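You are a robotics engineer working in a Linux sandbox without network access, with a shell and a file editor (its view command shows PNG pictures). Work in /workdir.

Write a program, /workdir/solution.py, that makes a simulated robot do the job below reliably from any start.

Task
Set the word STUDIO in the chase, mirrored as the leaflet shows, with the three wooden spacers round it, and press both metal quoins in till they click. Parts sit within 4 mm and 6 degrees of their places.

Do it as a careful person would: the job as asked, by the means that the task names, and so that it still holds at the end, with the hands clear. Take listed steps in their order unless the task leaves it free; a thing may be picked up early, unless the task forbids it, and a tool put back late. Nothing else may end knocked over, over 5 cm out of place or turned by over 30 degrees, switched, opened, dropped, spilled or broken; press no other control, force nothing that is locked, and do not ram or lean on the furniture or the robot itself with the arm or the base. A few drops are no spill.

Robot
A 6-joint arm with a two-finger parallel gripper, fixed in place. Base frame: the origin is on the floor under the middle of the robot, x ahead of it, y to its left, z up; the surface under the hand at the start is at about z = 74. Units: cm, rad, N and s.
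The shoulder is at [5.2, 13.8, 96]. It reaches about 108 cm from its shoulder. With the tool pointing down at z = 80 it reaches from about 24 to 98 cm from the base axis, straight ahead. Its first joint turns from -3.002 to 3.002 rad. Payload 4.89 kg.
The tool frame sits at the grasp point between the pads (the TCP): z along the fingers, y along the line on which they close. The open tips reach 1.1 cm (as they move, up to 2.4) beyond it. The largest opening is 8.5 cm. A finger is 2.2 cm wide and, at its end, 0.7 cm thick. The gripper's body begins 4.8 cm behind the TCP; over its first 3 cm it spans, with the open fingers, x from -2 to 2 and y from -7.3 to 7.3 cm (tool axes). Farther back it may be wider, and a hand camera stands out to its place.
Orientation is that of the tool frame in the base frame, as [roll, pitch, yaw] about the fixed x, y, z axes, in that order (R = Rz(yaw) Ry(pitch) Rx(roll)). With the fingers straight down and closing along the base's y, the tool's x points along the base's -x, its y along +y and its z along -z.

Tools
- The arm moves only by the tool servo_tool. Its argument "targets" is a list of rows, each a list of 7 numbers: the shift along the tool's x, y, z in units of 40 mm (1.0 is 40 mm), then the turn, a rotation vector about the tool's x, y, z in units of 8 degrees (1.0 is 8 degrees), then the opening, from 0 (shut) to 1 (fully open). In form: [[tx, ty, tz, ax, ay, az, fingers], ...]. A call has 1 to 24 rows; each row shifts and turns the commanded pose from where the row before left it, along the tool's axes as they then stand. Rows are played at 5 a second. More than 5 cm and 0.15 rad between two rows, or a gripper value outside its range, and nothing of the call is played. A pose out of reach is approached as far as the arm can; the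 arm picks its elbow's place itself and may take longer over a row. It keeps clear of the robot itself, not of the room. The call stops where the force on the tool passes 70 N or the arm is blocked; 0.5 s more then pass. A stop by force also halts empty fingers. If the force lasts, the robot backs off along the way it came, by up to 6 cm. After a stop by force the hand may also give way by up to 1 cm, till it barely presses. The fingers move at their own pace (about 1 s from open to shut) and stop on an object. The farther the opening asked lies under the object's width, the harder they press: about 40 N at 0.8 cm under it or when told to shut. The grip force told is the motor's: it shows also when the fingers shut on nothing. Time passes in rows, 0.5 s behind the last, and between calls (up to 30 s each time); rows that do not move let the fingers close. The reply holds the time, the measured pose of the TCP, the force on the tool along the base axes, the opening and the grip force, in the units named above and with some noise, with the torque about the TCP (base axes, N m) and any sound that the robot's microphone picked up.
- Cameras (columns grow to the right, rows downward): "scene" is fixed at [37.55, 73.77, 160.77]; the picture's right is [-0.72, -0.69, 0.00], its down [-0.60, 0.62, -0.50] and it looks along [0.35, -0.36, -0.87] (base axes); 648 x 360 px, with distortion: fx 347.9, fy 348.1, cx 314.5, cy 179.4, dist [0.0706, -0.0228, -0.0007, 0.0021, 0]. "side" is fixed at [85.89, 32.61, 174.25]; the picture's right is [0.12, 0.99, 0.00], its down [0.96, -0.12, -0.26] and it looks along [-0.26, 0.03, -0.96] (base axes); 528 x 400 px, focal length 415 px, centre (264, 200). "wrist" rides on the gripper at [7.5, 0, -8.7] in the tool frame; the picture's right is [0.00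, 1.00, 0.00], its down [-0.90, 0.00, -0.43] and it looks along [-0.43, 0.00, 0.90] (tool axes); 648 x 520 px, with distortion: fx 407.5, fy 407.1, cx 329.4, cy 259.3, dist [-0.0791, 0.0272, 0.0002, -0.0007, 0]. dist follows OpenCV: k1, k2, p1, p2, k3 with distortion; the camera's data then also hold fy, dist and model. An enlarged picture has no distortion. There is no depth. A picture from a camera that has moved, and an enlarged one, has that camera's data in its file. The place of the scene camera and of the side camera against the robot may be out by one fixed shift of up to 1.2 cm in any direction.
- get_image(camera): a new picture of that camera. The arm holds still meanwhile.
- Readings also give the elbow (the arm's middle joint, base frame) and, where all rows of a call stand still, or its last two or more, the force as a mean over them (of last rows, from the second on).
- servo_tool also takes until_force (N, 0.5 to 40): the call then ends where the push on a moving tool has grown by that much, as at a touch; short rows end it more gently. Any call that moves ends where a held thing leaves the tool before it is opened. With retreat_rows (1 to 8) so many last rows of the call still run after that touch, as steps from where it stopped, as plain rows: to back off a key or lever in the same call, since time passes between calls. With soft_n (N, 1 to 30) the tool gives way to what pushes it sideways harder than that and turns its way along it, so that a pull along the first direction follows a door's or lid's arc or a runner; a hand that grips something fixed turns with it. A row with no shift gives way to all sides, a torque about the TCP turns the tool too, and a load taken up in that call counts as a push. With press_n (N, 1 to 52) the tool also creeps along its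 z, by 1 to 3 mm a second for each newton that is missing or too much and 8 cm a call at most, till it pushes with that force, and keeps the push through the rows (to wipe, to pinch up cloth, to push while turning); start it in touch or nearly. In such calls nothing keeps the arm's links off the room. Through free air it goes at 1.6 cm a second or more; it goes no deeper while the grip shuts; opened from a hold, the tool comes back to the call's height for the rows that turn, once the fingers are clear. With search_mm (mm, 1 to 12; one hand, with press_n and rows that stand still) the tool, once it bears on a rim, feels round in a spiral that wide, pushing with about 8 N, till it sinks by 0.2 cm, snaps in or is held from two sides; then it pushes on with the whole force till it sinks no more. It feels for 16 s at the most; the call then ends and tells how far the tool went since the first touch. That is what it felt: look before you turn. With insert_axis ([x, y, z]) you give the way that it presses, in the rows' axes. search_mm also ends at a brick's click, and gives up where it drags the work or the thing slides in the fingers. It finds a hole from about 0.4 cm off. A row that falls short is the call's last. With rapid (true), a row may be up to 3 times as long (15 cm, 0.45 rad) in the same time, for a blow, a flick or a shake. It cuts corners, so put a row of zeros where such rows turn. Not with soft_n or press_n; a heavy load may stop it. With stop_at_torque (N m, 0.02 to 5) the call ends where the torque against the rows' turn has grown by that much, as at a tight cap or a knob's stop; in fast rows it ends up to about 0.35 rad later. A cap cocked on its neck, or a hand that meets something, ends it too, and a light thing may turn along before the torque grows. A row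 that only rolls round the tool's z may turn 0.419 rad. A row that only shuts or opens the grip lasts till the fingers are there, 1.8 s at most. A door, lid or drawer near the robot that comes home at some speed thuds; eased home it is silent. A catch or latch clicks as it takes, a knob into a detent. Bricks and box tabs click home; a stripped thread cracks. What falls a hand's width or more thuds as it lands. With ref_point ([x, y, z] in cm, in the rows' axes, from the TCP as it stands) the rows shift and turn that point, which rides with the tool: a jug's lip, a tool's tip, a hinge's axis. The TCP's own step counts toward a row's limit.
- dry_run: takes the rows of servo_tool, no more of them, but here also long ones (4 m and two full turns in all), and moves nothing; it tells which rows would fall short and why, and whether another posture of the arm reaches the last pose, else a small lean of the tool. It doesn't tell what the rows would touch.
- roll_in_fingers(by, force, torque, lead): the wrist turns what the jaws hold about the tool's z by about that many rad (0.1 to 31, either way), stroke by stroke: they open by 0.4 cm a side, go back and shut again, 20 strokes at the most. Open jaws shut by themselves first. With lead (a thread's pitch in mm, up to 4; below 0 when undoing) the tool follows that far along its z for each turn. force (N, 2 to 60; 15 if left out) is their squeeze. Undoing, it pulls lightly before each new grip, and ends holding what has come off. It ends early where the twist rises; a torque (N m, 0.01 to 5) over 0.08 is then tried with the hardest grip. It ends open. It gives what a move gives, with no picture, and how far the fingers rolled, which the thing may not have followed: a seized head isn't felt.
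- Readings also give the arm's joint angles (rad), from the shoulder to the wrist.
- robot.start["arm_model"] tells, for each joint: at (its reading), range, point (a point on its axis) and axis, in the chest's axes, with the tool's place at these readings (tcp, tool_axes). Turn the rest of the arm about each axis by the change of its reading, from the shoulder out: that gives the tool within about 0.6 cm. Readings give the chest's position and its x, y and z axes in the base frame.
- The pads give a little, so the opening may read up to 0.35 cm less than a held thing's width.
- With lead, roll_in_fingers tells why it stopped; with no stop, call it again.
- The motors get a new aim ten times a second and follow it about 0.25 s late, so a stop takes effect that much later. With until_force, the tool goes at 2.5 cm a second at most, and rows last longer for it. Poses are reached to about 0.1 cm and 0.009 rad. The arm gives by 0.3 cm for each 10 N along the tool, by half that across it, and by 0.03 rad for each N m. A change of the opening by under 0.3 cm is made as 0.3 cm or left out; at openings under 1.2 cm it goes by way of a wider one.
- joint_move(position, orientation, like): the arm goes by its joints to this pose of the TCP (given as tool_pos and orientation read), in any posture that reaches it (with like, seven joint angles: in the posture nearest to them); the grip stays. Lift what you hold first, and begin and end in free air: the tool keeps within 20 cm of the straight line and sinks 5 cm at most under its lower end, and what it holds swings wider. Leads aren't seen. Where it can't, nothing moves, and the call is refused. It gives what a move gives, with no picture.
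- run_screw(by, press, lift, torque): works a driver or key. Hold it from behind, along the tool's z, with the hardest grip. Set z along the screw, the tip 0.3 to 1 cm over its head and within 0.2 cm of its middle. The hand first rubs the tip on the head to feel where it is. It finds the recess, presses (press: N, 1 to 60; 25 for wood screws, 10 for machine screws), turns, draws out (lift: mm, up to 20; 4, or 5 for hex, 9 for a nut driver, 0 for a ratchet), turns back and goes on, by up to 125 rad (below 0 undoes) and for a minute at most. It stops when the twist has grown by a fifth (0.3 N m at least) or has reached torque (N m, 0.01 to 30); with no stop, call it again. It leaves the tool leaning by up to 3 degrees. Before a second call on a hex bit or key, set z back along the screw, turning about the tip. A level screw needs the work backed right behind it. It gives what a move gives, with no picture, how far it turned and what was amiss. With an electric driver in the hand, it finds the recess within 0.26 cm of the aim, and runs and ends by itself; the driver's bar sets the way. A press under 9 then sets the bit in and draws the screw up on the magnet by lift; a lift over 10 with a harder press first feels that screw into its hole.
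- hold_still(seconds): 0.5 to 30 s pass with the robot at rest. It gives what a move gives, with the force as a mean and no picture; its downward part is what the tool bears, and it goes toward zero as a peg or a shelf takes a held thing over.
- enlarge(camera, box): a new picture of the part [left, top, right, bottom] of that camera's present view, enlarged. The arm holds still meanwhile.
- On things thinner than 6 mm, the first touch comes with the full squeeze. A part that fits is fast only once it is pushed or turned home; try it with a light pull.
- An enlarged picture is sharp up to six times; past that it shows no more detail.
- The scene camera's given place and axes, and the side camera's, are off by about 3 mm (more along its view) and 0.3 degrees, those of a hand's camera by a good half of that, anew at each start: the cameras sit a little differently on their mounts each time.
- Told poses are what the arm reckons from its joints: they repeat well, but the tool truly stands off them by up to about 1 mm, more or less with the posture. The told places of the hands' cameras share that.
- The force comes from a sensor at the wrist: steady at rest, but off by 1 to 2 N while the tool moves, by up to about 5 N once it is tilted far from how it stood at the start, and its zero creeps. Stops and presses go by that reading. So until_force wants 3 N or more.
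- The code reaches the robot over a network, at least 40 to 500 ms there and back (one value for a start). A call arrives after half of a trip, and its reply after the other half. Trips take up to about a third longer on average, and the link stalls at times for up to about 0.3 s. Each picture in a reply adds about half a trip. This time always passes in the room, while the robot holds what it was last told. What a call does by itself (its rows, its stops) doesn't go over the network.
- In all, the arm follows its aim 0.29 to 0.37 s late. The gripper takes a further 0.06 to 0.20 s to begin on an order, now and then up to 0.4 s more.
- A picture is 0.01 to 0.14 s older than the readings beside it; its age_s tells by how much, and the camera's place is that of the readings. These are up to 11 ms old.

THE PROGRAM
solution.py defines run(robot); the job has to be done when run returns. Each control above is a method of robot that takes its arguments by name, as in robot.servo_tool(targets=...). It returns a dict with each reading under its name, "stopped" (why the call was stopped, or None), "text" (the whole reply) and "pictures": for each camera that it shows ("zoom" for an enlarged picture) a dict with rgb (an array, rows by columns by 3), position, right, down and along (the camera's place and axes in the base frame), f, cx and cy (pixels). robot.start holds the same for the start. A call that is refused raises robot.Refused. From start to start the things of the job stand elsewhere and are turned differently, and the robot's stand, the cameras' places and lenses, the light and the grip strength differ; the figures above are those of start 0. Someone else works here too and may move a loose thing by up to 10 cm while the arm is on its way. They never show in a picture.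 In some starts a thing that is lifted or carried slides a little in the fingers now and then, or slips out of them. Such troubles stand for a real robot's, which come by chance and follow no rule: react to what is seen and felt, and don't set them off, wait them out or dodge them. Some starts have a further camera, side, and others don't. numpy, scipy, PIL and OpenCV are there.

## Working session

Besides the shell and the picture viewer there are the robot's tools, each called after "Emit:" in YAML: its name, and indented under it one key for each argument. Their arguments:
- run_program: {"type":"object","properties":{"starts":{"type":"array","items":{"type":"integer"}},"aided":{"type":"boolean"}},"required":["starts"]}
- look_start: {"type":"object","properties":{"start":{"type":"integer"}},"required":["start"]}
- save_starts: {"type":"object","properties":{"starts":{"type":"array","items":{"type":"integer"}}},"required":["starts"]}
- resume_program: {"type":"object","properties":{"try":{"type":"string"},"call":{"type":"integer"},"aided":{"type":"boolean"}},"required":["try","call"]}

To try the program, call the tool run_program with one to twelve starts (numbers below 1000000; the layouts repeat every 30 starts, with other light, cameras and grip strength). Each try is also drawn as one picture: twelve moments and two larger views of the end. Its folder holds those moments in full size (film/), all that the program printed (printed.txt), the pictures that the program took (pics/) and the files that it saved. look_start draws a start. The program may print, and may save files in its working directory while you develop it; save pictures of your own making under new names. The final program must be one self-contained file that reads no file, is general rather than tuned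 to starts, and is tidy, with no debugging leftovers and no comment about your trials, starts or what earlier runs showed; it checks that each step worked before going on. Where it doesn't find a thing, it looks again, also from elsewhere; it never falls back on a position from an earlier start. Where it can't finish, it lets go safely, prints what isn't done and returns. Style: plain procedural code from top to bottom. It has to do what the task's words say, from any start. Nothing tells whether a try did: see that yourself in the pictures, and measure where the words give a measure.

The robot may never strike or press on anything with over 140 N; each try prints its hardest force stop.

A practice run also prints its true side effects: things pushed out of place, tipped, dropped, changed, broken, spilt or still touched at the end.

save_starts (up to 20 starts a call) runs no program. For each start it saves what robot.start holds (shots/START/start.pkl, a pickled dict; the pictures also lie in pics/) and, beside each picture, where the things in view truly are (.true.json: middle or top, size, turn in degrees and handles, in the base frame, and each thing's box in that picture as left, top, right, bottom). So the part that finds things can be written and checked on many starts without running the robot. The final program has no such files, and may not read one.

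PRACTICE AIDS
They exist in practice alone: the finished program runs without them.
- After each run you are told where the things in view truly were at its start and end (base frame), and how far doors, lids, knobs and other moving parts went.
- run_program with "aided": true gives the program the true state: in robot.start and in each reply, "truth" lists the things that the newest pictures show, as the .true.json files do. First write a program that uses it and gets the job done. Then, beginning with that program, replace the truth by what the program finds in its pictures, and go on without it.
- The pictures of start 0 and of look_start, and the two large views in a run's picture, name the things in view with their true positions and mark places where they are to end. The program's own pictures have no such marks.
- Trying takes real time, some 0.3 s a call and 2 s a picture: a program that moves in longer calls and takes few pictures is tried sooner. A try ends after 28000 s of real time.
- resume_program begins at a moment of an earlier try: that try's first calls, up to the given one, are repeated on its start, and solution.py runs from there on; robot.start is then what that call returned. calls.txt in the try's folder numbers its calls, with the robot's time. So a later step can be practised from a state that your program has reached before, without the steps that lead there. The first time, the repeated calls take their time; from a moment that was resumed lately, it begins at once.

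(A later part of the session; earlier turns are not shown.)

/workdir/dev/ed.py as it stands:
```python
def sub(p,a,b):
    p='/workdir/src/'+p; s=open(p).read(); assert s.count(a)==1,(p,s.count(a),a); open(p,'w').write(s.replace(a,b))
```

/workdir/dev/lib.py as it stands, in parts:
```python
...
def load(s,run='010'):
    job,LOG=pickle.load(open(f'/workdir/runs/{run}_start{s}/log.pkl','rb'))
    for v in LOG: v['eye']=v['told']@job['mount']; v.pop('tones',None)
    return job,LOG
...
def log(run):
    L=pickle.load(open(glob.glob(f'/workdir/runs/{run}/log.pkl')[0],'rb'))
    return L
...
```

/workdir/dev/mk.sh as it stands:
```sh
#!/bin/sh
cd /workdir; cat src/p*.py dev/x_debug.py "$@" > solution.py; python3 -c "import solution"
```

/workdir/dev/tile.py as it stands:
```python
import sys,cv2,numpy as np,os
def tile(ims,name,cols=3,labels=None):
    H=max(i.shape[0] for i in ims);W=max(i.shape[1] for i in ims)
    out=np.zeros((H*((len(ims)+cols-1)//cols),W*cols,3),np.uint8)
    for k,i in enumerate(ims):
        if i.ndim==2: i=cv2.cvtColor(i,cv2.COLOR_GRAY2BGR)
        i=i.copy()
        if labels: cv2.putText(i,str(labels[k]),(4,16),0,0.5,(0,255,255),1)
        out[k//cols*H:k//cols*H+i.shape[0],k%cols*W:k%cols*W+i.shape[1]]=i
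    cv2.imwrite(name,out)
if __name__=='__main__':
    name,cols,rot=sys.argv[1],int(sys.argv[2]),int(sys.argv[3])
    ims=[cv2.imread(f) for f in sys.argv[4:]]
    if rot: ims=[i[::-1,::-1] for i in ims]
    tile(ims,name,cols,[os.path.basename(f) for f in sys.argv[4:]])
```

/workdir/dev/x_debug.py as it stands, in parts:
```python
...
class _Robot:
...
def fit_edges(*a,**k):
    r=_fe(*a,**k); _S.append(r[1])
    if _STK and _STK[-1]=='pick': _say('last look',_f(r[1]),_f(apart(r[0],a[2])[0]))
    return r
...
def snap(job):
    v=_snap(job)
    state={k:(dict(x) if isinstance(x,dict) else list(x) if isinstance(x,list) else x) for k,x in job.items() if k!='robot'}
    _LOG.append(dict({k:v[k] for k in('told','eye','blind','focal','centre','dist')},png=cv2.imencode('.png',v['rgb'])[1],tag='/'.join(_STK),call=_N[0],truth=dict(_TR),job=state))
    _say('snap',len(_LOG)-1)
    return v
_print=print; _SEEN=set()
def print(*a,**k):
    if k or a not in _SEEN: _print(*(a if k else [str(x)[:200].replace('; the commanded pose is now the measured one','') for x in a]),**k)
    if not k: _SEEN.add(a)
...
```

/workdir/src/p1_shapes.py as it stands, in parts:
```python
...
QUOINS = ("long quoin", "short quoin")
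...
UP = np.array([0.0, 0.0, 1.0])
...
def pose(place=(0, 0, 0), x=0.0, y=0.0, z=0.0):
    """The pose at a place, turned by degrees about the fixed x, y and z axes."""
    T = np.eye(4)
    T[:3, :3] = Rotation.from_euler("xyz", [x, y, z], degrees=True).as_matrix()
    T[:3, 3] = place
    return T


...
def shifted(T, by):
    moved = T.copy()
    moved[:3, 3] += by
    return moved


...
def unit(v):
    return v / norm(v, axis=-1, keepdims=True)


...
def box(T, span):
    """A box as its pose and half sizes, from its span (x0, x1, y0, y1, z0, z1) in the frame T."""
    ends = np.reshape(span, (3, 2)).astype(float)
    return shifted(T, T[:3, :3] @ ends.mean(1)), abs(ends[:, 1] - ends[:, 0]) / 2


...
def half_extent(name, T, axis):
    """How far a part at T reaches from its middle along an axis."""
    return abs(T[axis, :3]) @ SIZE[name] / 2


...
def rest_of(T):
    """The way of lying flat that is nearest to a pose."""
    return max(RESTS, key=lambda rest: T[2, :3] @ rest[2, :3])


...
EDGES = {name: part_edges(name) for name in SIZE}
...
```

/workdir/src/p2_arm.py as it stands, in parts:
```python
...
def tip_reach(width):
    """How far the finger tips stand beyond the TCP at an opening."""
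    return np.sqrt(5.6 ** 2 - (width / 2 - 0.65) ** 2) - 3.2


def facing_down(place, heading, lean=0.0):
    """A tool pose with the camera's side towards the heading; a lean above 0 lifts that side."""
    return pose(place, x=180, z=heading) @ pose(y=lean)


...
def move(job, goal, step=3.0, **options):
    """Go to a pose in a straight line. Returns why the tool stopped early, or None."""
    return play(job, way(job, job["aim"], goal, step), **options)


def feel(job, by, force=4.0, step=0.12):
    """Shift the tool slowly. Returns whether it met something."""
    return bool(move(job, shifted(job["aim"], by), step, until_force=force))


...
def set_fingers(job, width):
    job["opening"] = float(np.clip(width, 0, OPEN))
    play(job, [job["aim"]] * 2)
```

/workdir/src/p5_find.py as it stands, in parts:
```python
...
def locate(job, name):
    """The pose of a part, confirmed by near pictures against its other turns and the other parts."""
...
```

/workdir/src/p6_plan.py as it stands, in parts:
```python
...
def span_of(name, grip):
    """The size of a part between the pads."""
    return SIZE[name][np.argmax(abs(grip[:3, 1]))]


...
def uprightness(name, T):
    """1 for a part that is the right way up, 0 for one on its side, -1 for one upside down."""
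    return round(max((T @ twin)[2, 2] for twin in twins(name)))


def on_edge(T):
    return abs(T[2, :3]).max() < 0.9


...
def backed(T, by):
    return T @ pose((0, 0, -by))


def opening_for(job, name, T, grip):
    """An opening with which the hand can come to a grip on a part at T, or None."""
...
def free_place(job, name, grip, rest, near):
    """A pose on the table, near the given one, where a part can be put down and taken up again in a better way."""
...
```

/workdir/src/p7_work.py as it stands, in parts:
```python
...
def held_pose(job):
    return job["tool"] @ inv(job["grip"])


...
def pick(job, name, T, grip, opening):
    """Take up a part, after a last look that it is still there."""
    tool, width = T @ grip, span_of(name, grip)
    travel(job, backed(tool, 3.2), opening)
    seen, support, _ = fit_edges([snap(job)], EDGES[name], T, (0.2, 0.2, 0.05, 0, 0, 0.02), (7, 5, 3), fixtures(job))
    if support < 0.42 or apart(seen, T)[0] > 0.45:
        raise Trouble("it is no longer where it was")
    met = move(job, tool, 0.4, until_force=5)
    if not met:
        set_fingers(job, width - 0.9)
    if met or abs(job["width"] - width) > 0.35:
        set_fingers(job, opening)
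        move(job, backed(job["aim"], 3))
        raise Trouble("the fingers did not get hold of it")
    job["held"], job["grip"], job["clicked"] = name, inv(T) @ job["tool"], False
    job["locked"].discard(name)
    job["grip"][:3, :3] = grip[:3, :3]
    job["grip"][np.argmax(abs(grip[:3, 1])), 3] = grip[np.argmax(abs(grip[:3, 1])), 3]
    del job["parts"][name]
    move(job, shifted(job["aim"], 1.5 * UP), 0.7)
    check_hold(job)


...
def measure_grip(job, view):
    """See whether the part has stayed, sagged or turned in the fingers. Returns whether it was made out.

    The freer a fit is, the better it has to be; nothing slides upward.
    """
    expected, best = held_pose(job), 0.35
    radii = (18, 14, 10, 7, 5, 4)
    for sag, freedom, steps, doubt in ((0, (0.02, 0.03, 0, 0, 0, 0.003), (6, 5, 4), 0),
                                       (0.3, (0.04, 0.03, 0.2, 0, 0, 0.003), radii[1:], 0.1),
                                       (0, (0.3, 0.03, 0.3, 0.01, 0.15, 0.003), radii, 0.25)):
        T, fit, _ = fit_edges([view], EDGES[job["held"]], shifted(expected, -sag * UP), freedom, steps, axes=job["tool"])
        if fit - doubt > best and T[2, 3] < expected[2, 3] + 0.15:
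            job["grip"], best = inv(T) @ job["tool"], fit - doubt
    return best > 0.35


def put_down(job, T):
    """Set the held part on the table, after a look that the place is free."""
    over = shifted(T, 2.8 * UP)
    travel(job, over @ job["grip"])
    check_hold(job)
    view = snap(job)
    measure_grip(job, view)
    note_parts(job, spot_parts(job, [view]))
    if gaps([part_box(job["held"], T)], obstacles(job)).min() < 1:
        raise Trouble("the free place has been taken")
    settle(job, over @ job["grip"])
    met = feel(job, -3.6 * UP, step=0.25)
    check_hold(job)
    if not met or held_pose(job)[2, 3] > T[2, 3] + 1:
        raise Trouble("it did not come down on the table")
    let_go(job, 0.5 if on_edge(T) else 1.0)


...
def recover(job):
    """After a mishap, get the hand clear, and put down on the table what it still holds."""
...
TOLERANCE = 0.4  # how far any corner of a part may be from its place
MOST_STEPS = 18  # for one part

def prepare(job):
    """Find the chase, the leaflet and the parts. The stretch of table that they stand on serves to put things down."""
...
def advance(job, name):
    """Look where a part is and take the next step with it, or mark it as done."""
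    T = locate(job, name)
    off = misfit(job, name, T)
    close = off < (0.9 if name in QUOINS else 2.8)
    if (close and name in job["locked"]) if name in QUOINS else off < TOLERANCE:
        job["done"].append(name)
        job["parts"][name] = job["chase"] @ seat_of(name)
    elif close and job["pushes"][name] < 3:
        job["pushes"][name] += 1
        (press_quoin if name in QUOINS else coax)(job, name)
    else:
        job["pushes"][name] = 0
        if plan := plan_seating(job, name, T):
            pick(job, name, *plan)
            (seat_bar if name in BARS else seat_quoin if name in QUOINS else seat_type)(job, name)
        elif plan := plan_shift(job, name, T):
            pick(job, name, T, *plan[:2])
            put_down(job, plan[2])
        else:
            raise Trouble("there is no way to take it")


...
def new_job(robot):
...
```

View /workdir/runs/019_start8/film.png

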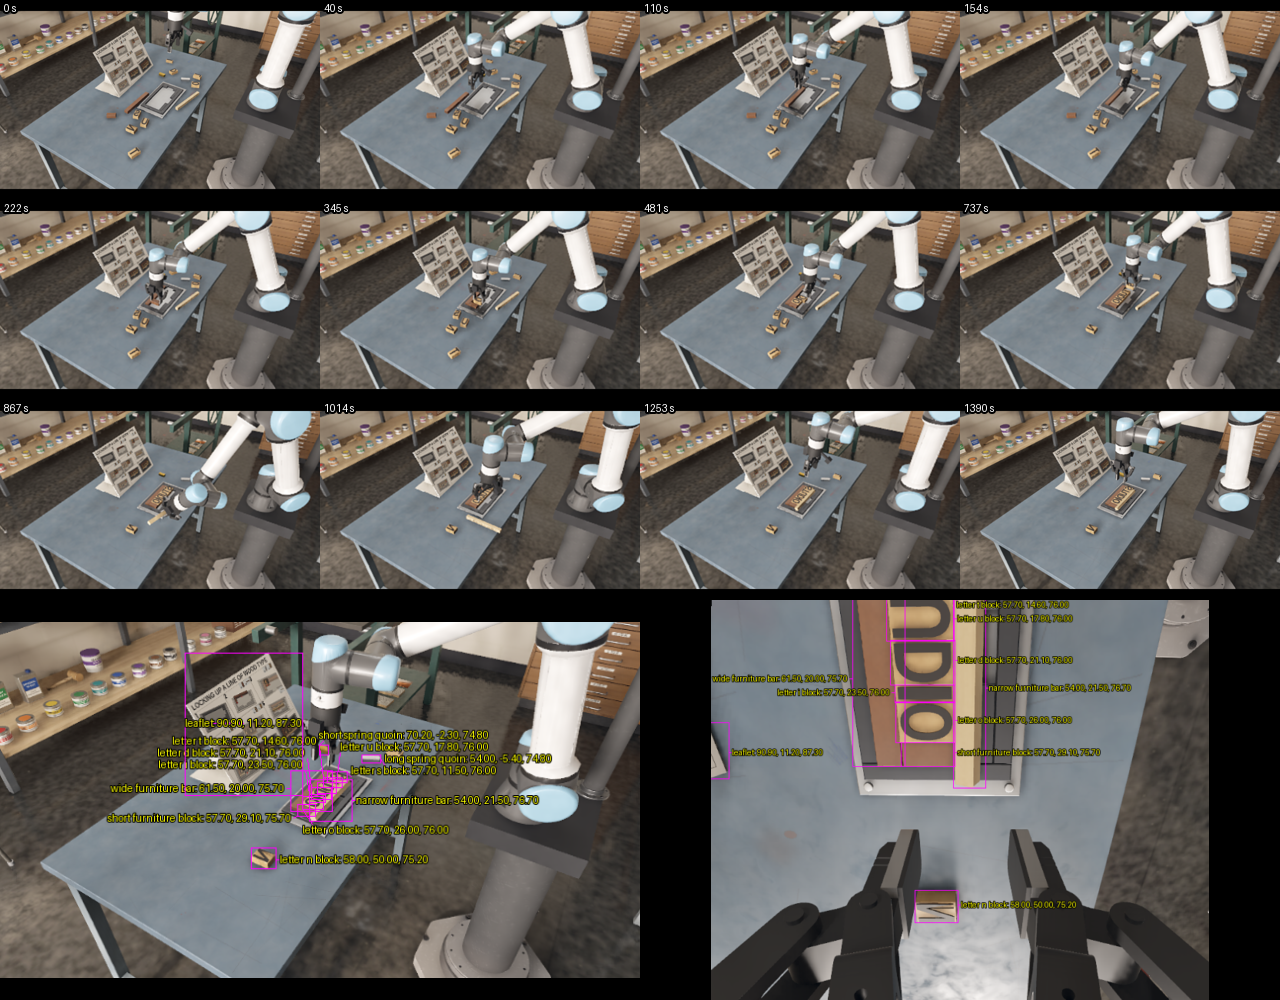

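```bash
cd /workdir && cat dev/lib.py | head -60; sed -n 449,470p runs/019_start8/trace.txt | cut -c1-170; cat > dev/t28.py <<'E'
import pickle,sys
L=pickle.load(open(f'/workdir/runs/{sys.argv[1]}/log.pkl','rb'))
for i,e in enumerate(L):
    if 'locate' in e['tag'] and 'narrow bar' not in e['job']['done'] and 'S' in e['job']['done']:
        t=e['truth'].get('narrow bar')
        print(i,e['call'],{k:t[k] for k in t if k not in('name','box')})
E
python3 dev/t28.py 019_start8 | cut -c1-200 | awk 'NR%2==0'
```

```text
import os; os.environ["OMP_NUM_THREADS"]=os.environ["OPENBLAS_NUM_THREADS"]="1"
import glob,pickle,sys,time
sys.path.insert(0,'/workdir/dev')
for f in sorted(glob.glob('/workdir/src/p*.py')): exec(compile(open(f).read(),f,'exec'))
from tile import tile
NAME={'wide furniture bar':'wide bar','narrow furniture bar':'narrow bar','short furniture block':'block','long spring quoin':'long quoin','short spring quoin':'short quoin','leaflet':'leaflet'}
for c in 'OIDUTSLN': NAME[f'letter {c.lower()} block']=c
STARTS=[1,2,4,5,7,10,13,16,19,23,25,27]
def load(s,run='010'):
    job,LOG=pickle.load(open(f'/workdir/runs/{run}_start{s}/log.pkl','rb'))
    for v in LOG: v['eye']=v['told']@job['mount']; v.pop('tones',None)
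    return job,LOG
def true_pose(job,n,t):
    """rough pose from truth (quoins: on a side, sign unknown)"""
    c=np.array(t['centre']); 
    if n in QUOINS:
        return pose((*c[:2],job['table']+0.85),z=t['yaw']+(90 if n=='short quoin' else 0))@pose(x=90)
    return pose((*c[:2],job['table']+SIZE[n][2]/2),z=t['yaw'])
def prep(job,LOG):
    for v in LOG: develop(v)
    bed=apply(job['chase'],level_grid(np.zeros(3),4,0.5))
    job['white']=np.median(sample(LOG[0]['tint'],project(LOG[0],bed)),(0,1))
def yaw(T): return np.degrees(np.arctan2(T[1,0],T[0,0]))
def log(run):
    L=pickle.load(open(glob.glob(f'/workdir/runs/{run}/log.pkl')[0],'rb'))
    return L
def opened(v):
    v['rgb']=cv2.imdecode(v['png'],1); return develop(v)
def draw(v,items,scale=1):
    im=cv2.resize(v['rgb'][:,:,::-1],None,fx=scale,fy=scale,interpolation=cv2.INTER_CUBIC)
    for E,T,col in items:
        for p in visible_edges(v,E,T,[],v['eye'])[1]: cv2.circle(im,tuple(((p+.5)*scale-.5).round().astype(int).tolist()),1 if scale>1 else 0,col,-1)
    return im
435  pick narrow bar [43.17 17.62 74.89 | 90.0 0.0 80.3] [0.00 2.59 0.00 | 90.0 0.0 0.0] 3.70
437   snap 94
437   last look 0.87 0.11
438   . until=5 tool [2.50 -14.83 2.60 | -179.7 0.2 170.6] F [-0.4  0.2 -0.2] w 3.7 
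440  put_down [46.02 38.09 75.29 | 128.0 -0.0 180.0]
444   snap 95
444   grip change narrow bar [-0.00 0.00 0.02 | -0.0 -0.1 -0.0] sup (0.84, 0.98, 0.99) TRUE [-0.05 -0.05 -0.1 ] tilt 128
447   . until=4.0 part [-18.00 -11.92 0.38 | 127.9 0.2 -89.9] F [1.5 0.5 1.5] w 1.88 TOUCH
447   let_go 0.50
449    . until=6.0 tool [-22.00 -11.99 2.41 | -142.1 0.1 -89.8] F [1.4 0.9 1. ] w 2.41 
450  locate narrow bar
453   snap 96
455   snap 97
455   seed [46.1 38.1] narrow bar 0.81 narrow bar 0.70 short quoin 0.35
455   seed [46.1 37.5] narrow bar 0.74 narrow bar 0.70 short quoin 0.39
455   noted narrow bar:0.81
455  locate -> [46.12 37.27 74.71 | 95.1 -0.3 0.2]
455  misfit -> 28.69
455  pick narrow bar [46.12 37.27 74.71 | 95.1 -0.3 0.2] [0.00 2.59 0.00 | 90.0 0.0 0.0] 3.70
458   snap 98
458   last look 0.70 0.23
459   . until=5 tool [-16.97 -11.99 2.45 | -175.2 -0.1 90.1] F [-0.7  0.  -0.3] w 3.76 
88 416 {'centre': [43.2, 13.5, 74.9], 'size': [20.6, 1.7, 1.9], 'yaw': 77.0, 'tilt': 0, 'foot_top_z': [74.0, 75.9]}
91 431 {'centre': [43.2, 17.5, 74.8], 'size': [20.6, 1.7, 1.9], 'yaw': 80.0, 'tilt': 90, 'foot_top_z': [74.0, 75.7]}
93 435 {'centre': [43.2, 17.5, 74.8], 'size': [20.6, 1.7, 1.9], 'yaw': 80.0, 'tilt': 90, 'foot_top_z': [74.0, 75.7]}
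97 455 {'centre': [46.2, 37.2, 74.8], 'size': [20.6, 1.7, 1.9], 'yaw': -180.0, 'tilt': 90, 'foot_top_z': [74.0, 75.7]}
101 478 {'centre': [46.2, 37.9, 74.8], 'size': [20.6, 1.7, 1.9], 'yaw': 76.0, 'tilt': 90, 'foot_top_z': [74.0, 75.7]}
105 498 {'centre': [46.0, 37.0, 74.8], 'size': [20.6, 1.7, 1.9], 'yaw': 180.0, 'tilt': 90, 'foot_top_z': [74.0, 75.7]}
109 520 {'centre': [45.8, 38.1, 74.8], 'size': [20.6, 1.7, 1.9], 'yaw': 76.0, 'tilt': 90, 'foot_top_z': [74.0, 75.7]}
113 541 {'centre': [46.1, 37.6, 74.8], 'size': [20.6, 1.7, 1.9], 'yaw': -180.0, 'tilt': 90, 'foot_top_z': [74.0, 75.7]}
117 564 {'centre': [46.2, 37.9, 74.8], 'size': [20.6, 1.7, 1.9], 'yaw': 76.0, 'tilt': 90, 'foot_top_z': [74.0, 75.7]}
121 584 {'centre': [46.1, 37.4, 74.8], 'size': [20.6, 1.7, 1.9], 'yaw': 180.0, 'tilt': 90, 'foot_top_z': [74.0, 75.7]}
125 607 {'centre': [44.7, 38.3, 74.9], 'size': [20.6, 1.7, 1.9], 'yaw': 75.0, 'tilt': 0, 'foot_top_z': [74.0, 75.9]}
128 622 {'centre': [54.1, 21.4, 76.7], 'size': [20.6, 1.7, 1.9], 'yaw': 90.0, 'tilt': 101, 'foot_top_z': [75.5, 77.8]}
130 626 {'centre': [54.1, 21.4, 76.7], 'size': [20.6, 1.7, 1.9], 'yaw': 90.0, 'tilt': 101, 'foot_top_z': [75.5, 77.8]}
132 630 {'centre': [54.1, 21.4, 76.7], 'size': [20.6, 1.7, 1.9], 'yaw': 90.0, 'tilt': 101, 'foot_top_z': [75.5, 77.8]}
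134 634 {'centre': [54.1, 21.4, 76.7], 'size': [20.6, 1.7, 1.9], 'yaw': 90.0, 'tilt': 101, 'foot_top_z': [75.5, 77.8]}
137 645 {'centre': [54.1, 21.5, 76.7], 'size': [20.6, 1.7, 1.9], 'yaw': 90.0, 'tilt': 100, 'foot_top_z': [75.5, 77.8]}
140 656 {'centre': [54.1, 21.5, 76.7], 'size': [20.6, 1.7, 1.9], 'yaw': 90.0, 'tilt': 106, 'foot_top_z': [75.4, 78.0]}
143 667 {'centre': [54.0, 21.5, 76.7], 'size': [20.6, 1.7, 1.9], 'yaw': 89.0, 'tilt': 115, 'foot_top_z': [75.3, 78.1]}
146 678 {'centre': [54.0, 21.5, 76.7], 'size': [20.6, 1.7, 1.9], 'yaw': 89.0, 'tilt': 112, 'foot_top_z': [75.3, 78.1]}
149 689 {'centre': [54.0, 21.5, 76.7], 'size': [20.6, 1.7, 1.9], 'yaw': 89.0, 'tilt': 112, 'foot_top_z': [75.3, 78.1]}
152 700 {'centre': [54.0, 21.5, 76.7], 'size': [20.6, 1.7, 1.9], 'yaw': 89.0, 'tilt': 115, 'foot_top_z': [75.3, 78.1]}
155 711 {'centre': [54.0, 21.5, 76.7], 'size': [20.6, 1.7, 1.9], 'yaw': 90.0, 'tilt': 115, 'foot_top_z': [75.2, 78.1]}
```

```bash
cd /workdir && sed -n 625,690p runs/019_start8/trace.txt | grep "until\|last look" | cut -c1-150; cat > dev/x_topple.py <<'E'

# ======== development only: topple test
_V=[0]
def let_go(job, spare):
    name, job["held"] = job["held"], None
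    job["parts"][name] = held_pose(job)
    w=max(job["width"], span_of(name, job["grip"])); back=-unit(job["aim"][:3, 2] * (1, 1, 0))
    v=_V[0]
    if v==0:
        set_fingers(job,w+0.3); feel(job,2.5*back,6.0,0.25)
    elif v==1:
        job["opening"]=w+0.4; feel(job,2.5*back,8.0,0.11)
    elif v==2:
        feel(job,0.3*back,8.0,0.15); job["opening"]=w+0.3; feel(job,2.5*back,8.0,0.3)
    move(job, backed(job["aim"], 3), 1.0)
def run(robot):
    job=new_job(_Robot(robot)); prepare(job); name='narrow bar'; k=0; out=[]
    job['done']=[]
    for i in range(26):
        try:
            T=locate(job,name); up=uprightness(name,T)==1
            out.append(f"{'U' if up else 's'}{_TR[name]['tilt']}")
            rest=rest_of(T); span=1.7 if up else 1.9
            h=half_extent(name,rest,2)-0.65+tip_reach(span)
            _V[0]=1 if up else k%3
            if not up: k+=1
            out.append(f'v{_V[0]}')
            for heading,tilt in itertools.product((0,180),(38,-38)):
                grip=inv(rest)@facing_down((0,0,h),heading); op=opening_for(job,name,T,grip)
                place=op and free_place(job,name,grip,pose(x=tilt)@rest,T)
                if op and place is not None: break
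            pick(job,name,T,grip,op); put_down(job,place)
        except Trouble as e:
            out.append(str(e)); recover(job)
    _print(' '.join(out)); pickle.dump(_LOG,open('log.pkl','wb'))
E
sh dev/mk.sh dev/x_topple.py
```

```text
636   last look 0.60 0.11
637   . until=5 tool [-1.52 -4.49 4.61 | 166.9 -0.2 179.5] F [-0.3  0.7  0.2] w 3.73 
647   last look 0.64 0.06
648   . until=5 tool [-1.54 -4.46 4.76 | 167.8 0.0 179.8] F [-0.4  0.9  0.2] w 3.73 
658   last look 0.93 0.07
659   . until=5 tool [-1.50 -4.13 4.81 | 177.4 -1.0 179.6] F [-0.2  0.6  0.1] w 3.7 
669   last look 0.95 0.02
670   . until=5 tool [-4.50 -4.08 4.92 | -178.5 1.4 -0.8] F [-0.4  0.3 -0.1] w 3.76 
680   last look 0.96 0.03
681   . until=5 tool [-4.38 -4.08 4.83 | 175.8 -1.4 179.6] F [-0.4  0.5  0. ] w 3.63 
```

Emit:
run_program:
  starts: [8,22]
  aided: true

```text
start 8: the program ran to its end; ended at 1264 s after 603 calls; force stops 0; side effects: none; picture: runs/020_start8/film.png
truly, at the start (base frame, cm): wide furniture bar middle [68.0, 30.7, 74.9], turned -93.0 degrees; narrow furniture bar middle [43.2, 13.5, 74.9], turned 77.0 degrees; short furniture block middle [73.7, 47.4, 74.9], turned 123.0 degrees; letter o block middle [45.8, -3.2, 75.2], turned 112.0 degrees; letter i block middle [74.3, -20.4, 75.2], turned -81.0 degrees; letter d block middle [65.2, -9.5, 75.2], turned -24.0 degrees; letter u block middle [54.8, 42.6, 75.2], turned -166.0 degrees; letter t block middle [48.0, 61.7, 75.2], turned 161.0 degrees; letter s block middle [61.9, 39.5, 75.2], turned -165.0 degrees; short spring quoin middle [70.2, -2.3, 74.8], turned 88.0 degrees; long spring quoin middle [54.0, -5.4, 74.8], turned 26.0 degrees; letter l block middle [48.5, -12.5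, 75.2], turned -92.0 degrees; leaflet middle [90.9, 11.2, 87.3], turned -87.0 degrees
truly, at the end (base frame, cm): wide furniture bar middle [68.0, 30.7, 74.9], turned -93.0 degrees; narrow furniture bar middle [46.7, 37.8, 74.8], turned -105.0 degrees; short furniture block middle [73.7, 47.4, 74.9], turned 123.0 degrees; letter o block middle [45.8, -3.2, 75.2], turned 112.0 degrees; letter i block middle [74.3, -20.4, 75.2], turned -81.0 degrees; letter d block middle [65.2, -9.5, 75.2], turned -24.0 degrees; letter u block middle [54.8, 42.6, 75.2], turned -166.0 degrees; letter t block middle [48.0, 61.7, 75.2], turned 161.0 degrees; letter s block middle [61.9, 39.5, 75.2], turned -165.0 degrees; short spring quoin middle [70.2, -2.3, 74.8], turned 88.0 degrees; long spring quoin middle [54.0, -5.4, 74.8], turned 26.0 degrees; letter n block middle [58.0, 50.0, 75.2], turned -88.0 degrees
U0 v1 s90 v0 U0 v1 s90 v1 U0 v1 s90 v2 s90 v0 s90 v1 s90 v2 U0 v1 U0 v1 s90 v0 s90 v1 s90 v2 U0 v1 s90 v0 U0 v1 s90 v1 U0 v1 s90 v2 U0 v1 s90 v0 s90 v1 U180 v1 s90 v2 s90 v0

start 22: the program ran to its end; ended at 988 s after 551 calls; force stops 0; side effects: none; picture: runs/020_start22/film.png
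truly, at the start (base frame, cm): wide furniture bar middle [78.9, 23.4, 74.9], turned 64.0 degrees; narrow furniture bar middle [47.9, 34.0, 74.9], turned -89.0 degrees; short furniture block middle [61.5, 67.2, 74.9], turned -28.0 degrees; letter o block middle [62.1, -3.3, 75.2], turned 112.0 degrees; letter i block middle [71.9, -1.7, 75.2], turned 74.0 degrees; letter d block middle [56.0, -18.9, 75.2], turned -47.0 degrees; letter u block middle [54.2, 55.3, 75.2], turned -139.0 degrees; letter t block middle [68.6, 44.7, 75.2], turned -136.0 degrees; letter s block middle [76.3, 41.4, 75.2], turned -151.0 degrees; short spring quoin middle [69.6, 5.9, 74.8], turned -109.0 degrees; long spring quoin middle [80.4, -4.3, 74.8], turned 154.0 degrees; letter l block middle [53.5, -7.5, 75.2], turned -92.0 degrees
truly, at the end (base frame, cm): wide furniture bar middle [78.9, 23.4, 74.9], turned 64.0 degrees; narrow furniture bar middle [51.0, 42.2, 74.8], turned 0.0 degrees; short furniture block middle [61.5, 67.2, 74.9], turned -28.0 degrees; letter o block middle [62.1, -3.3, 75.2], turned 112.0 degrees; letter i block middle [71.9, -1.7, 75.2], turned 74.0 degrees; letter d block middle [56.0, -18.9, 75.2], turned -47.0 degrees; letter u block middle [54.2, 55.3, 75.2], turned -139.0 degrees; letter t block middle [68.6, 44.7, 75.2], turned -136.0 degrees; letter s block middle [76.3, 41.4, 75.2], turned -151.0 degrees; short spring quoin middle [69.6, 5.9, 74.8], turned -109.0 degrees; long spring quoin middle [80.4, -4.3, 74.8], turned 154.0 degrees; letter n block middle [63.0, 55.0, 75.2], turned -88.0 degrees; letter l block middle [53.5, -7.5, 75.2], turned -92.0 degrees
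U0 v1 s90 v0 U0 v1 s90 v1 s90 v2 s90 v0 s90 v1 s90 v2 U180 v1 s90 v0 U0 v1 U0 v1 U0 v1 s90 v1 U0 v1 U0 v1 s90 v2 U180 v1 s90 v0 U0 v1 U0 v1 U0 v1 s90 v1 U180 v1 s90 v2 U0 v1
```

```bash
cd /workdir && cat > dev/x_topple.py <<'E'

# ======== development only: topple test
_V=[0]; _O=[]
def _tilt(job):
    snap(job); t=_TR['narrow bar']; _O.append(f"{t['tilt']}@{t['foot_top_z'][0]-74:.1f}")
def let_go(job, spare):
    name, job["held"] = job["held"], None
    job["parts"][name] = held_pose(job)
    w=max(job["width"], span_of(name, job["grip"])); back=-unit(job["aim"][:3, 2] * (1, 1, 0))
    _tilt(job)
    set_fingers(job,w+0.35); _O.append(f"w{job['width']}"); _tilt(job)
    for _ in range(4):
        feel(job,0.5*back,6.0,0.25); _tilt(job)
    move(job, backed(job["aim"], 3), 1.0)
def run(robot):
    job=new_job(_Robot(robot)); prepare(job); name='narrow bar'; k=0; out=_O
    job['done']=[]
    for i in range(12):
        try:
            T=locate(job,name); up=uprightness(name,T)==1
            out.append(f"\n{'U' if up else 's'}{_TR[name]['tilt']}")
            rest=rest_of(T); span=1.7 if up else 1.9
            h=half_extent(name,rest,2)-0.65+tip_reach(span)
            for heading,tilt in itertools.product((0,180),(38,-38)):
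                grip=inv(rest)@facing_down((0,0,h),heading); op=opening_for(job,name,T,grip)
                place=op and free_place(job,name,grip,pose(x=tilt)@rest,T)
                if op and place is not None: break
            pick(job,name,T,grip,op); put_down(job,place)
        except Trouble as e:
            out.append(str(e)); recover(job)
    _print(' '.join(out)); pickle.dump(_LOG,open('log.pkl','wb'))
E
sh dev/mk.sh dev/x_topple.py
```

```text
(no output)
```

Emit:
run_program:
  starts: [8]
  aided: true

```text
start 8: the program ran to its end; ended at 592 s after 383 calls; force stops 0; side effects: none; picture: runs/021_start8/film.png
truly, at the start (base frame, cm): wide furniture bar middle [68.0, 30.7, 74.9], turned -93.0 degrees; narrow furniture bar middle [43.2, 13.5, 74.9], turned 77.0 degrees; short furniture block middle [73.7, 47.4, 74.9], turned 123.0 degrees; letter o block middle [45.8, -3.2, 75.2], turned 112.0 degrees; letter i block middle [74.3, -20.4, 75.2], turned -81.0 degrees; letter d block middle [65.2, -9.5, 75.2], turned -24.0 degrees; letter u block middle [54.8, 42.6, 75.2], turned -166.0 degrees; letter t block middle [48.0, 61.7, 75.2], turned 161.0 degrees; letter s block middle [61.9, 39.5, 75.2], turned -165.0 degrees; short spring quoin middle [70.2, -2.3, 74.8], turned 88.0 degrees; long spring quoin middle [54.0, -5.4, 74.8], turned 26.0 degrees; letter l block middle [48.5, -12.5, 75.2], turned -92.0 degrees; leaflet middle [90.9, 11.2, 87.3], turned -87.0 degrees
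truly, at the end (base frame, cm): wide furniture bar middle [68.0, 30.7, 74.9], turned -93.0 degrees; narrow furniture bar middle [48.1, 50.6, 74.9], turned -120.0 degrees; short furniture block middle [73.7, 47.4, 74.9], turned 123.0 degrees; letter o block middle [45.8, -3.2, 75.2], turned 112.0 degrees; letter i block middle [74.3, -20.4, 75.2], turned -81.0 degrees; letter d block middle [65.2, -9.5, 75.2], turned -24.0 degrees; letter u block middle [54.8, 42.6, 75.2], turned -166.0 degrees; letter t block middle [48.0, 61.7, 75.2], turned 161.0 degrees; letter s block middle [61.9, 39.5, 75.2], turned -165.0 degrees; short spring quoin middle [70.2, -2.3, 74.8], turned 88.0 degrees; long spring quoin middle [54.0, -5.4, 74.8], turned 26.0 degrees; letter n block middle [58.0, 50.0, 75.2], turned -88.0 degrees

U0 38@0.0 w2.11 46@-0.1 58@-0.1 90@0.0 90@0.0 90@0.0 
s90 52@-0.1 w2.21 58@-0.1 40@-0.1 0@0.0 0@0.0 0@0.0 
U0 it is no longer where it was 
U0 38@0.0 w2.01 0@0.0 0@0.0 0@0.0 0@0.0 0@0.0 
U0 38@0.0 w2.01 0@0.0 0@0.0 0@0.0 0@0.0 0@0.0 
U0 38@0.0 w2.01 33@0.0 56@-0.1 90@0.0 90@0.0 90@0.0 
s90 51@-0.1 w2.31 59@-0.1 44@-0.1 0@0.0 0@0.0 0@0.0 
U0 38@0.0 w2.01 32@0.0 55@-0.1 90@0.0 90@0.0 90@0.0 
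s90 52@-0.1 w2.31 59@-0.1 43@-0.1 0@0.0 0@0.0 0@0.0 
U0 38@0.0 w2.01 0@0.0 0@0.0 0@0.0 0@0.0 0@0.0 
U0 38@0.0 w2.01 34@0.0 57@-0.1 90@0.0 90@0.0 90@0.0 
s90 52@-0.1 w2.31 61@0.0 44@-0.1 0@0.0 0@0.0 0@0.0
```

```bash
cd /workdir && cat > dev/x_topple.py <<'E'

# ======== development only: topple test
_V=[0]; _O=[]
def _tilt(job):
    snap(job); t=_TR['narrow bar']; _O.append(f"{t['tilt']}")
def let_go(job, spare):
    name, job["held"] = job["held"], None
    job["parts"][name] = held_pose(job)
    w=span_of(name, job["grip"]); back=-unit(job["aim"][:3, 2] * (1, 1, 0))
    _tilt(job)
    for s in (-0.1,0.25):
        set_fingers(job,w+s); _O.append(f"w{job['width']}"); _tilt(job)
    feel(job,2.5*back,6.0,0.25); _tilt(job)
    move(job, backed(job["aim"], 3), 1.0)
def run(robot):
    job=new_job(_Robot(robot)); prepare(job); name='narrow bar'; k=0; out=_O
    job['done']=[]
    for i in range(20):
        try:
            T=locate(job,name); up=uprightness(name,T)==1
            d,a=((0.65,38),(0.85,32))[i//2%2]
            out.append(f"\n{'U' if up else 's'} a{a}:")
            rest=rest_of(T); span=1.7 if up else 1.9
            h=half_extent(name,rest,2)-d+tip_reach(span)
            for heading,tilt in itertools.product((0,180),(a,-a)):
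                grip=inv(rest)@facing_down((0,0,h),heading); op=opening_for(job,name,T,grip)
                place=op and free_place(job,name,grip,pose(x=tilt)@rest,T)
                if op and place is not None: break
            pick(job,name,T,grip,op); put_down(job,place)
        except Trouble as e:
            out.append(str(e)); recover(job)
    _print(' '.join(out)); pickle.dump(_LOG,open('log.pkl','wb'))
E
sh dev/mk.sh dev/x_topple.py
```

```text
(no output)
```

Emit:
run_program:
  starts: [8]
  aided: true

```text
start 8: the program ran to its end; ended at 931 s after 551 calls; force stops 0; side effects: none; picture: runs/022_start8/film.png
truly, at the start (base frame, cm): wide furniture bar middle [68.0, 30.7, 74.9], turned -93.0 degrees; narrow furniture bar middle [43.2, 13.5, 74.9], turned 77.0 degrees; short furniture block middle [73.7, 47.4, 74.9], turned 123.0 degrees; letter o block middle [45.8, -3.2, 75.2], turned 112.0 degrees; letter i block middle [74.3, -20.4, 75.2], turned -81.0 degrees; letter d block middle [65.2, -9.5, 75.2], turned -24.0 degrees; letter u block middle [54.8, 42.6, 75.2], turned -166.0 degrees; letter t block middle [48.0, 61.7, 75.2], turned 161.0 degrees; letter s block middle [61.9, 39.5, 75.2], turned -165.0 degrees; short spring quoin middle [70.2, -2.3, 74.8], turned 88.0 degrees; long spring quoin middle [54.0, -5.4, 74.8], turned 26.0 degrees; letter l block middle [48.5, -12.5, 75.2], turned -92.0 degrees; leaflet middle [90.9, 11.2, 87.3], turned -87.0 degrees
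truly, at the end (base frame, cm): wide furniture bar middle [68.0, 30.7, 74.9], turned -93.0 degrees; narrow furniture bar middle [43.9, 38.5, 74.9], turned -100.0 degrees; short furniture block middle [73.7, 47.4, 74.9], turned 123.0 degrees; letter o block middle [45.8, -3.2, 75.2], turned 112.0 degrees; letter i block middle [74.3, -20.4, 75.2], turned -81.0 degrees; letter d block middle [65.2, -9.5, 75.2], turned -24.0 degrees; letter u block middle [54.8, 42.6, 75.2], turned -166.0 degrees; letter t block middle [48.0, 61.7, 75.2], turned 161.0 degrees; letter s block middle [61.9, 39.5, 75.2], turned -165.0 degrees; short spring quoin middle [70.2, -2.3, 74.8], turned 88.0 degrees; long spring quoin middle [54.0, -5.4, 74.8], turned 26.0 degrees; letter n block middle [58.0, 50.0, 75.2], turned -88.0 degrees

U a38: 38 w1.58 0 w1.91 0 0 
U a38: 38 w1.65 0 w1.91 0 0 
U a32: 32 w1.65 0 w1.95 0 0 
U a32: 32 w1.65 0 w1.91 0 0 
U a38: 38 w1.58 0 w1.91 0 0 
U a38: 38 w1.58 0 w1.91 0 0 
U a32: 32 w1.65 0 w1.95 0 0 
U a32: 32 w1.58 0 w1.91 0 0 
U a38: 38 w1.58 0 w1.91 0 0 
U a38: 38 w1.58 0 w1.91 0 0 
U a32: 32 w1.58 0 w1.91 0 0 
U a32: 32 w1.65 0 w1.95 0 0 
U a38: 38 w1.58 0 w1.91 0 0 
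U a38: 38 w1.58 0 w1.91 0 0 
U a32: 32 w1.65 0 w1.91 0 0 
U a32: 32 w1.65 0 w1.91 0 0 
U a38: 38 w1.58 0 w1.91 0 0 
U a38: 38 w1.58 0 w1.91 0 0 
U a32: 32 w1.65 0 w1.95 0 0 
U a32: 32 w1.65 0 w1.95 0 0
```

```bash
cd /workdir && cat > dev/x_topple.py <<'E'

# ======== development only: topple test
_V=[0]; _O=[]
def _tilt(job):
    snap(job); t=_TR['narrow bar']; _O.append(f"{t['tilt']}")
def finger_boxes(T, width):
    end, y = tip_reach(width), width / 2
    spans = ((-1.1, 1.1, y, y + 0.65, end - 0.6, end), (-1.1, 1.1, y, y + 1.2, end - 3.8, end - 0.6),
             (-2, 2, y, y + 3.4, -8, end - 3.8), (-2, 2, y, 6.4, -8, end - 5.8))
    return [box(T, np.multiply(span, (1, 1, side, side, 1, 1))) for side in (1, -1) for span in spans]
def let_go(job, spare):
    name, job["held"] = job["held"], None
    job["parts"][name] = held_pose(job)
    w=span_of(name, job["grip"]); back=-unit(job["aim"][:3, 2] * (1, 1, 0))
    if _V[0]: move(job,shifted(job['aim'],0.12*UP))
    _tilt(job); _O.append(f"z{_TR['narrow bar']['foot_top_z'][0]}")
    set_fingers(job,w+0.45); _tilt(job)
    feel(job,2.5*back,6.0,0.25); _tilt(job)
    move(job, backed(job["aim"], 3), 1.0)
def run(robot):
    job=new_job(_Robot(robot)); prepare(job); name='narrow bar'; k=0; out=_O
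    job['done']=[]
    for i in range(24):
        try:
            T=locate(job,name); up=uprightness(name,T)==1
            d,a,_V[0]=((0.85,32,0),(0.65,38,1),(0.55,50,0))[i//2%3]
            out.append(f"| {'U' if up else 's'} a{a}:")
            rest=rest_of(T); span=1.7 if up else 1.9
            h=half_extent(name,rest,2)-d+tip_reach(span)
            for heading,tilt in itertools.product((0,180),(a,-a)):
                grip=inv(rest)@facing_down((0,0,h),heading); op=opening_for(job,name,T,grip)
                job['table']-=0; tb=table_box
                globals()['table_box']=lambda job,height=0:tb(job,height-0.2)
                place=op and free_place(job,name,grip,pose(x=tilt)@rest,T)
                globals()['table_box']=tb
                if op and place is not None: break
            else: out.append('noplace'); continue
            pick(job,name,T,grip,op); put_down(job,place)
        except Trouble as e:
            out.append(str(e)); recover(job)
    _print(' '.join(out)); pickle.dump(_LOG,open('log.pkl','wb'))
E
sh dev/mk.sh dev/x_topple.py
```

```text
(no output)
```

Emit:
run_program:
  starts: [8]
  aided: true

```text
start 8: the program ran to its end; ended at 993 s after 615 calls; force stops 0; side effects: none; picture: runs/023_start8/film.png
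truly, at the start (base frame, cm): wide furniture bar middle [68.0, 30.7, 74.9], turned -93.0 degrees; narrow furniture bar middle [43.2, 13.5, 74.9], turned 77.0 degrees; short furniture block middle [73.7, 47.4, 74.9], turned 123.0 degrees; letter o block middle [45.8, -3.2, 75.2], turned 112.0 degrees; letter i block middle [74.3, -20.4, 75.2], turned -81.0 degrees; letter d block middle [65.2, -9.5, 75.2], turned -24.0 degrees; letter u block middle [54.8, 42.6, 75.2], turned -166.0 degrees; letter t block middle [48.0, 61.7, 75.2], turned 161.0 degrees; letter s block middle [61.9, 39.5, 75.2], turned -165.0 degrees; short spring quoin middle [70.2, -2.3, 74.8], turned 88.0 degrees; long spring quoin middle [54.0, -5.4, 74.8], turned 26.0 degrees; letter l block middle [48.5, -12.5, 75.2], turned -92.0 degrees; leaflet middle [90.9, 11.2, 87.3], turned -87.0 degrees
truly, at the end (base frame, cm): wide furniture bar middle [68.0, 30.7, 74.9], turned -93.0 degrees; narrow furniture bar middle [58.5, -13.4, 74.8], turned 60.0 degrees; short furniture block middle [73.7, 47.4, 74.9], turned 123.0 degrees; letter o block middle [45.8, -3.2, 75.2], turned 112.0 degrees; letter i block middle [74.3, -20.4, 75.2], turned -81.0 degrees; letter d block middle [68.0, -10.2, 75.2], turned -23.0 degrees; letter u block middle [54.8, 42.6, 75.2], turned -166.0 degrees; letter t block middle [48.0, 61.7, 75.2], turned 161.0 degrees; letter s block middle [61.9, 39.5, 75.2], turned -165.0 degrees; short spring quoin middle [70.2, -2.3, 74.8], turned 88.0 degrees; long spring quoin middle [54.0, -5.4, 74.8], turned 26.0 degrees; letter l block middle [48.5, -12.5, 75.2], turned -92.0 degrees; leaflet middle [90.9, 11.2, 87.3], turned -87.0 degrees
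| U a32: 32 z74.0 21 90 | s a32: 122 z73.9 90 90 | s a38: 52 z74.0 90 90 | s a38: 52 z74.0 90 90 | s a50: it did not come down on the table 38 z76.0 90 90 | s a50: 40 z73.9 49 0 | U a32: 32 z74.0 23 90 | s a32: 122 z73.9 90 90 | s a38: 128 z74.0 90 90 | s a38: 129 z74.0 90 90 | s a50: 142 z74.0 150 150 | U a50: 130 z73.9 122 90 | s a32: 58 z73.9 90 90 | s a32: 58 z73.9 90 90 | s a38: 52 z74.0 90 90 | s a38: 52 z74.0 90 90 | s a50: 40 z73.9 90 90 | s a50: 41 z73.9 90 90 | s a32: 58 z73.9 90 90 | s a32: 58 z73.9 90 90 | s a38: 52 z74.0 90 90 | s a38: 52 z74.0 90 90 | s a50: 40 z73.9 50 0 | U a50: 50 z73.9 57 90
```

```bash
cd /workdir/dev && python3 - <<'E'
from ed import sub
sub('p7_work.py','''    if met or abs(job["width"] - width) > 0.35:''','''    if met or not width - 0.35 < job["width"] < 2 * half_extent(name, inv(grip), 1) + 0.35:''')
sub('p7_work.py','''let_go(job, 0.5 if on_edge(T) else 1.0)''','''let_go(job, 0.33 if on_edge(T) else 1.0)''')
sub('p7_work.py','''    close = off < (0.9 if name in QUOINS else 2.8)''','''    close = off < (0.9 if name in QUOINS else 2.8) and uprightness(name, T) == 1''')
sub('p7_work.py','''        T, fit, _ = fit_edges([view], EDGES[job["held"]], shifted(expected, -sag * UP), freedom, steps, axes=job["tool"])
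''','''        sagged = shifted(expected, -sag * UP)
        T, fit, _ = fit_edges([view], EDGES[job["held"]], sagged, freedom, steps, axes=job["tool"])
''')
sub('p7_work.py','MOST_STEPS = 18','MOST_STEPS = 22')
E
cd ..; awk 'length>120{print FILENAME": "FNR}' src/*.py; sh dev/mk.sh
```

```text
(no output)
```

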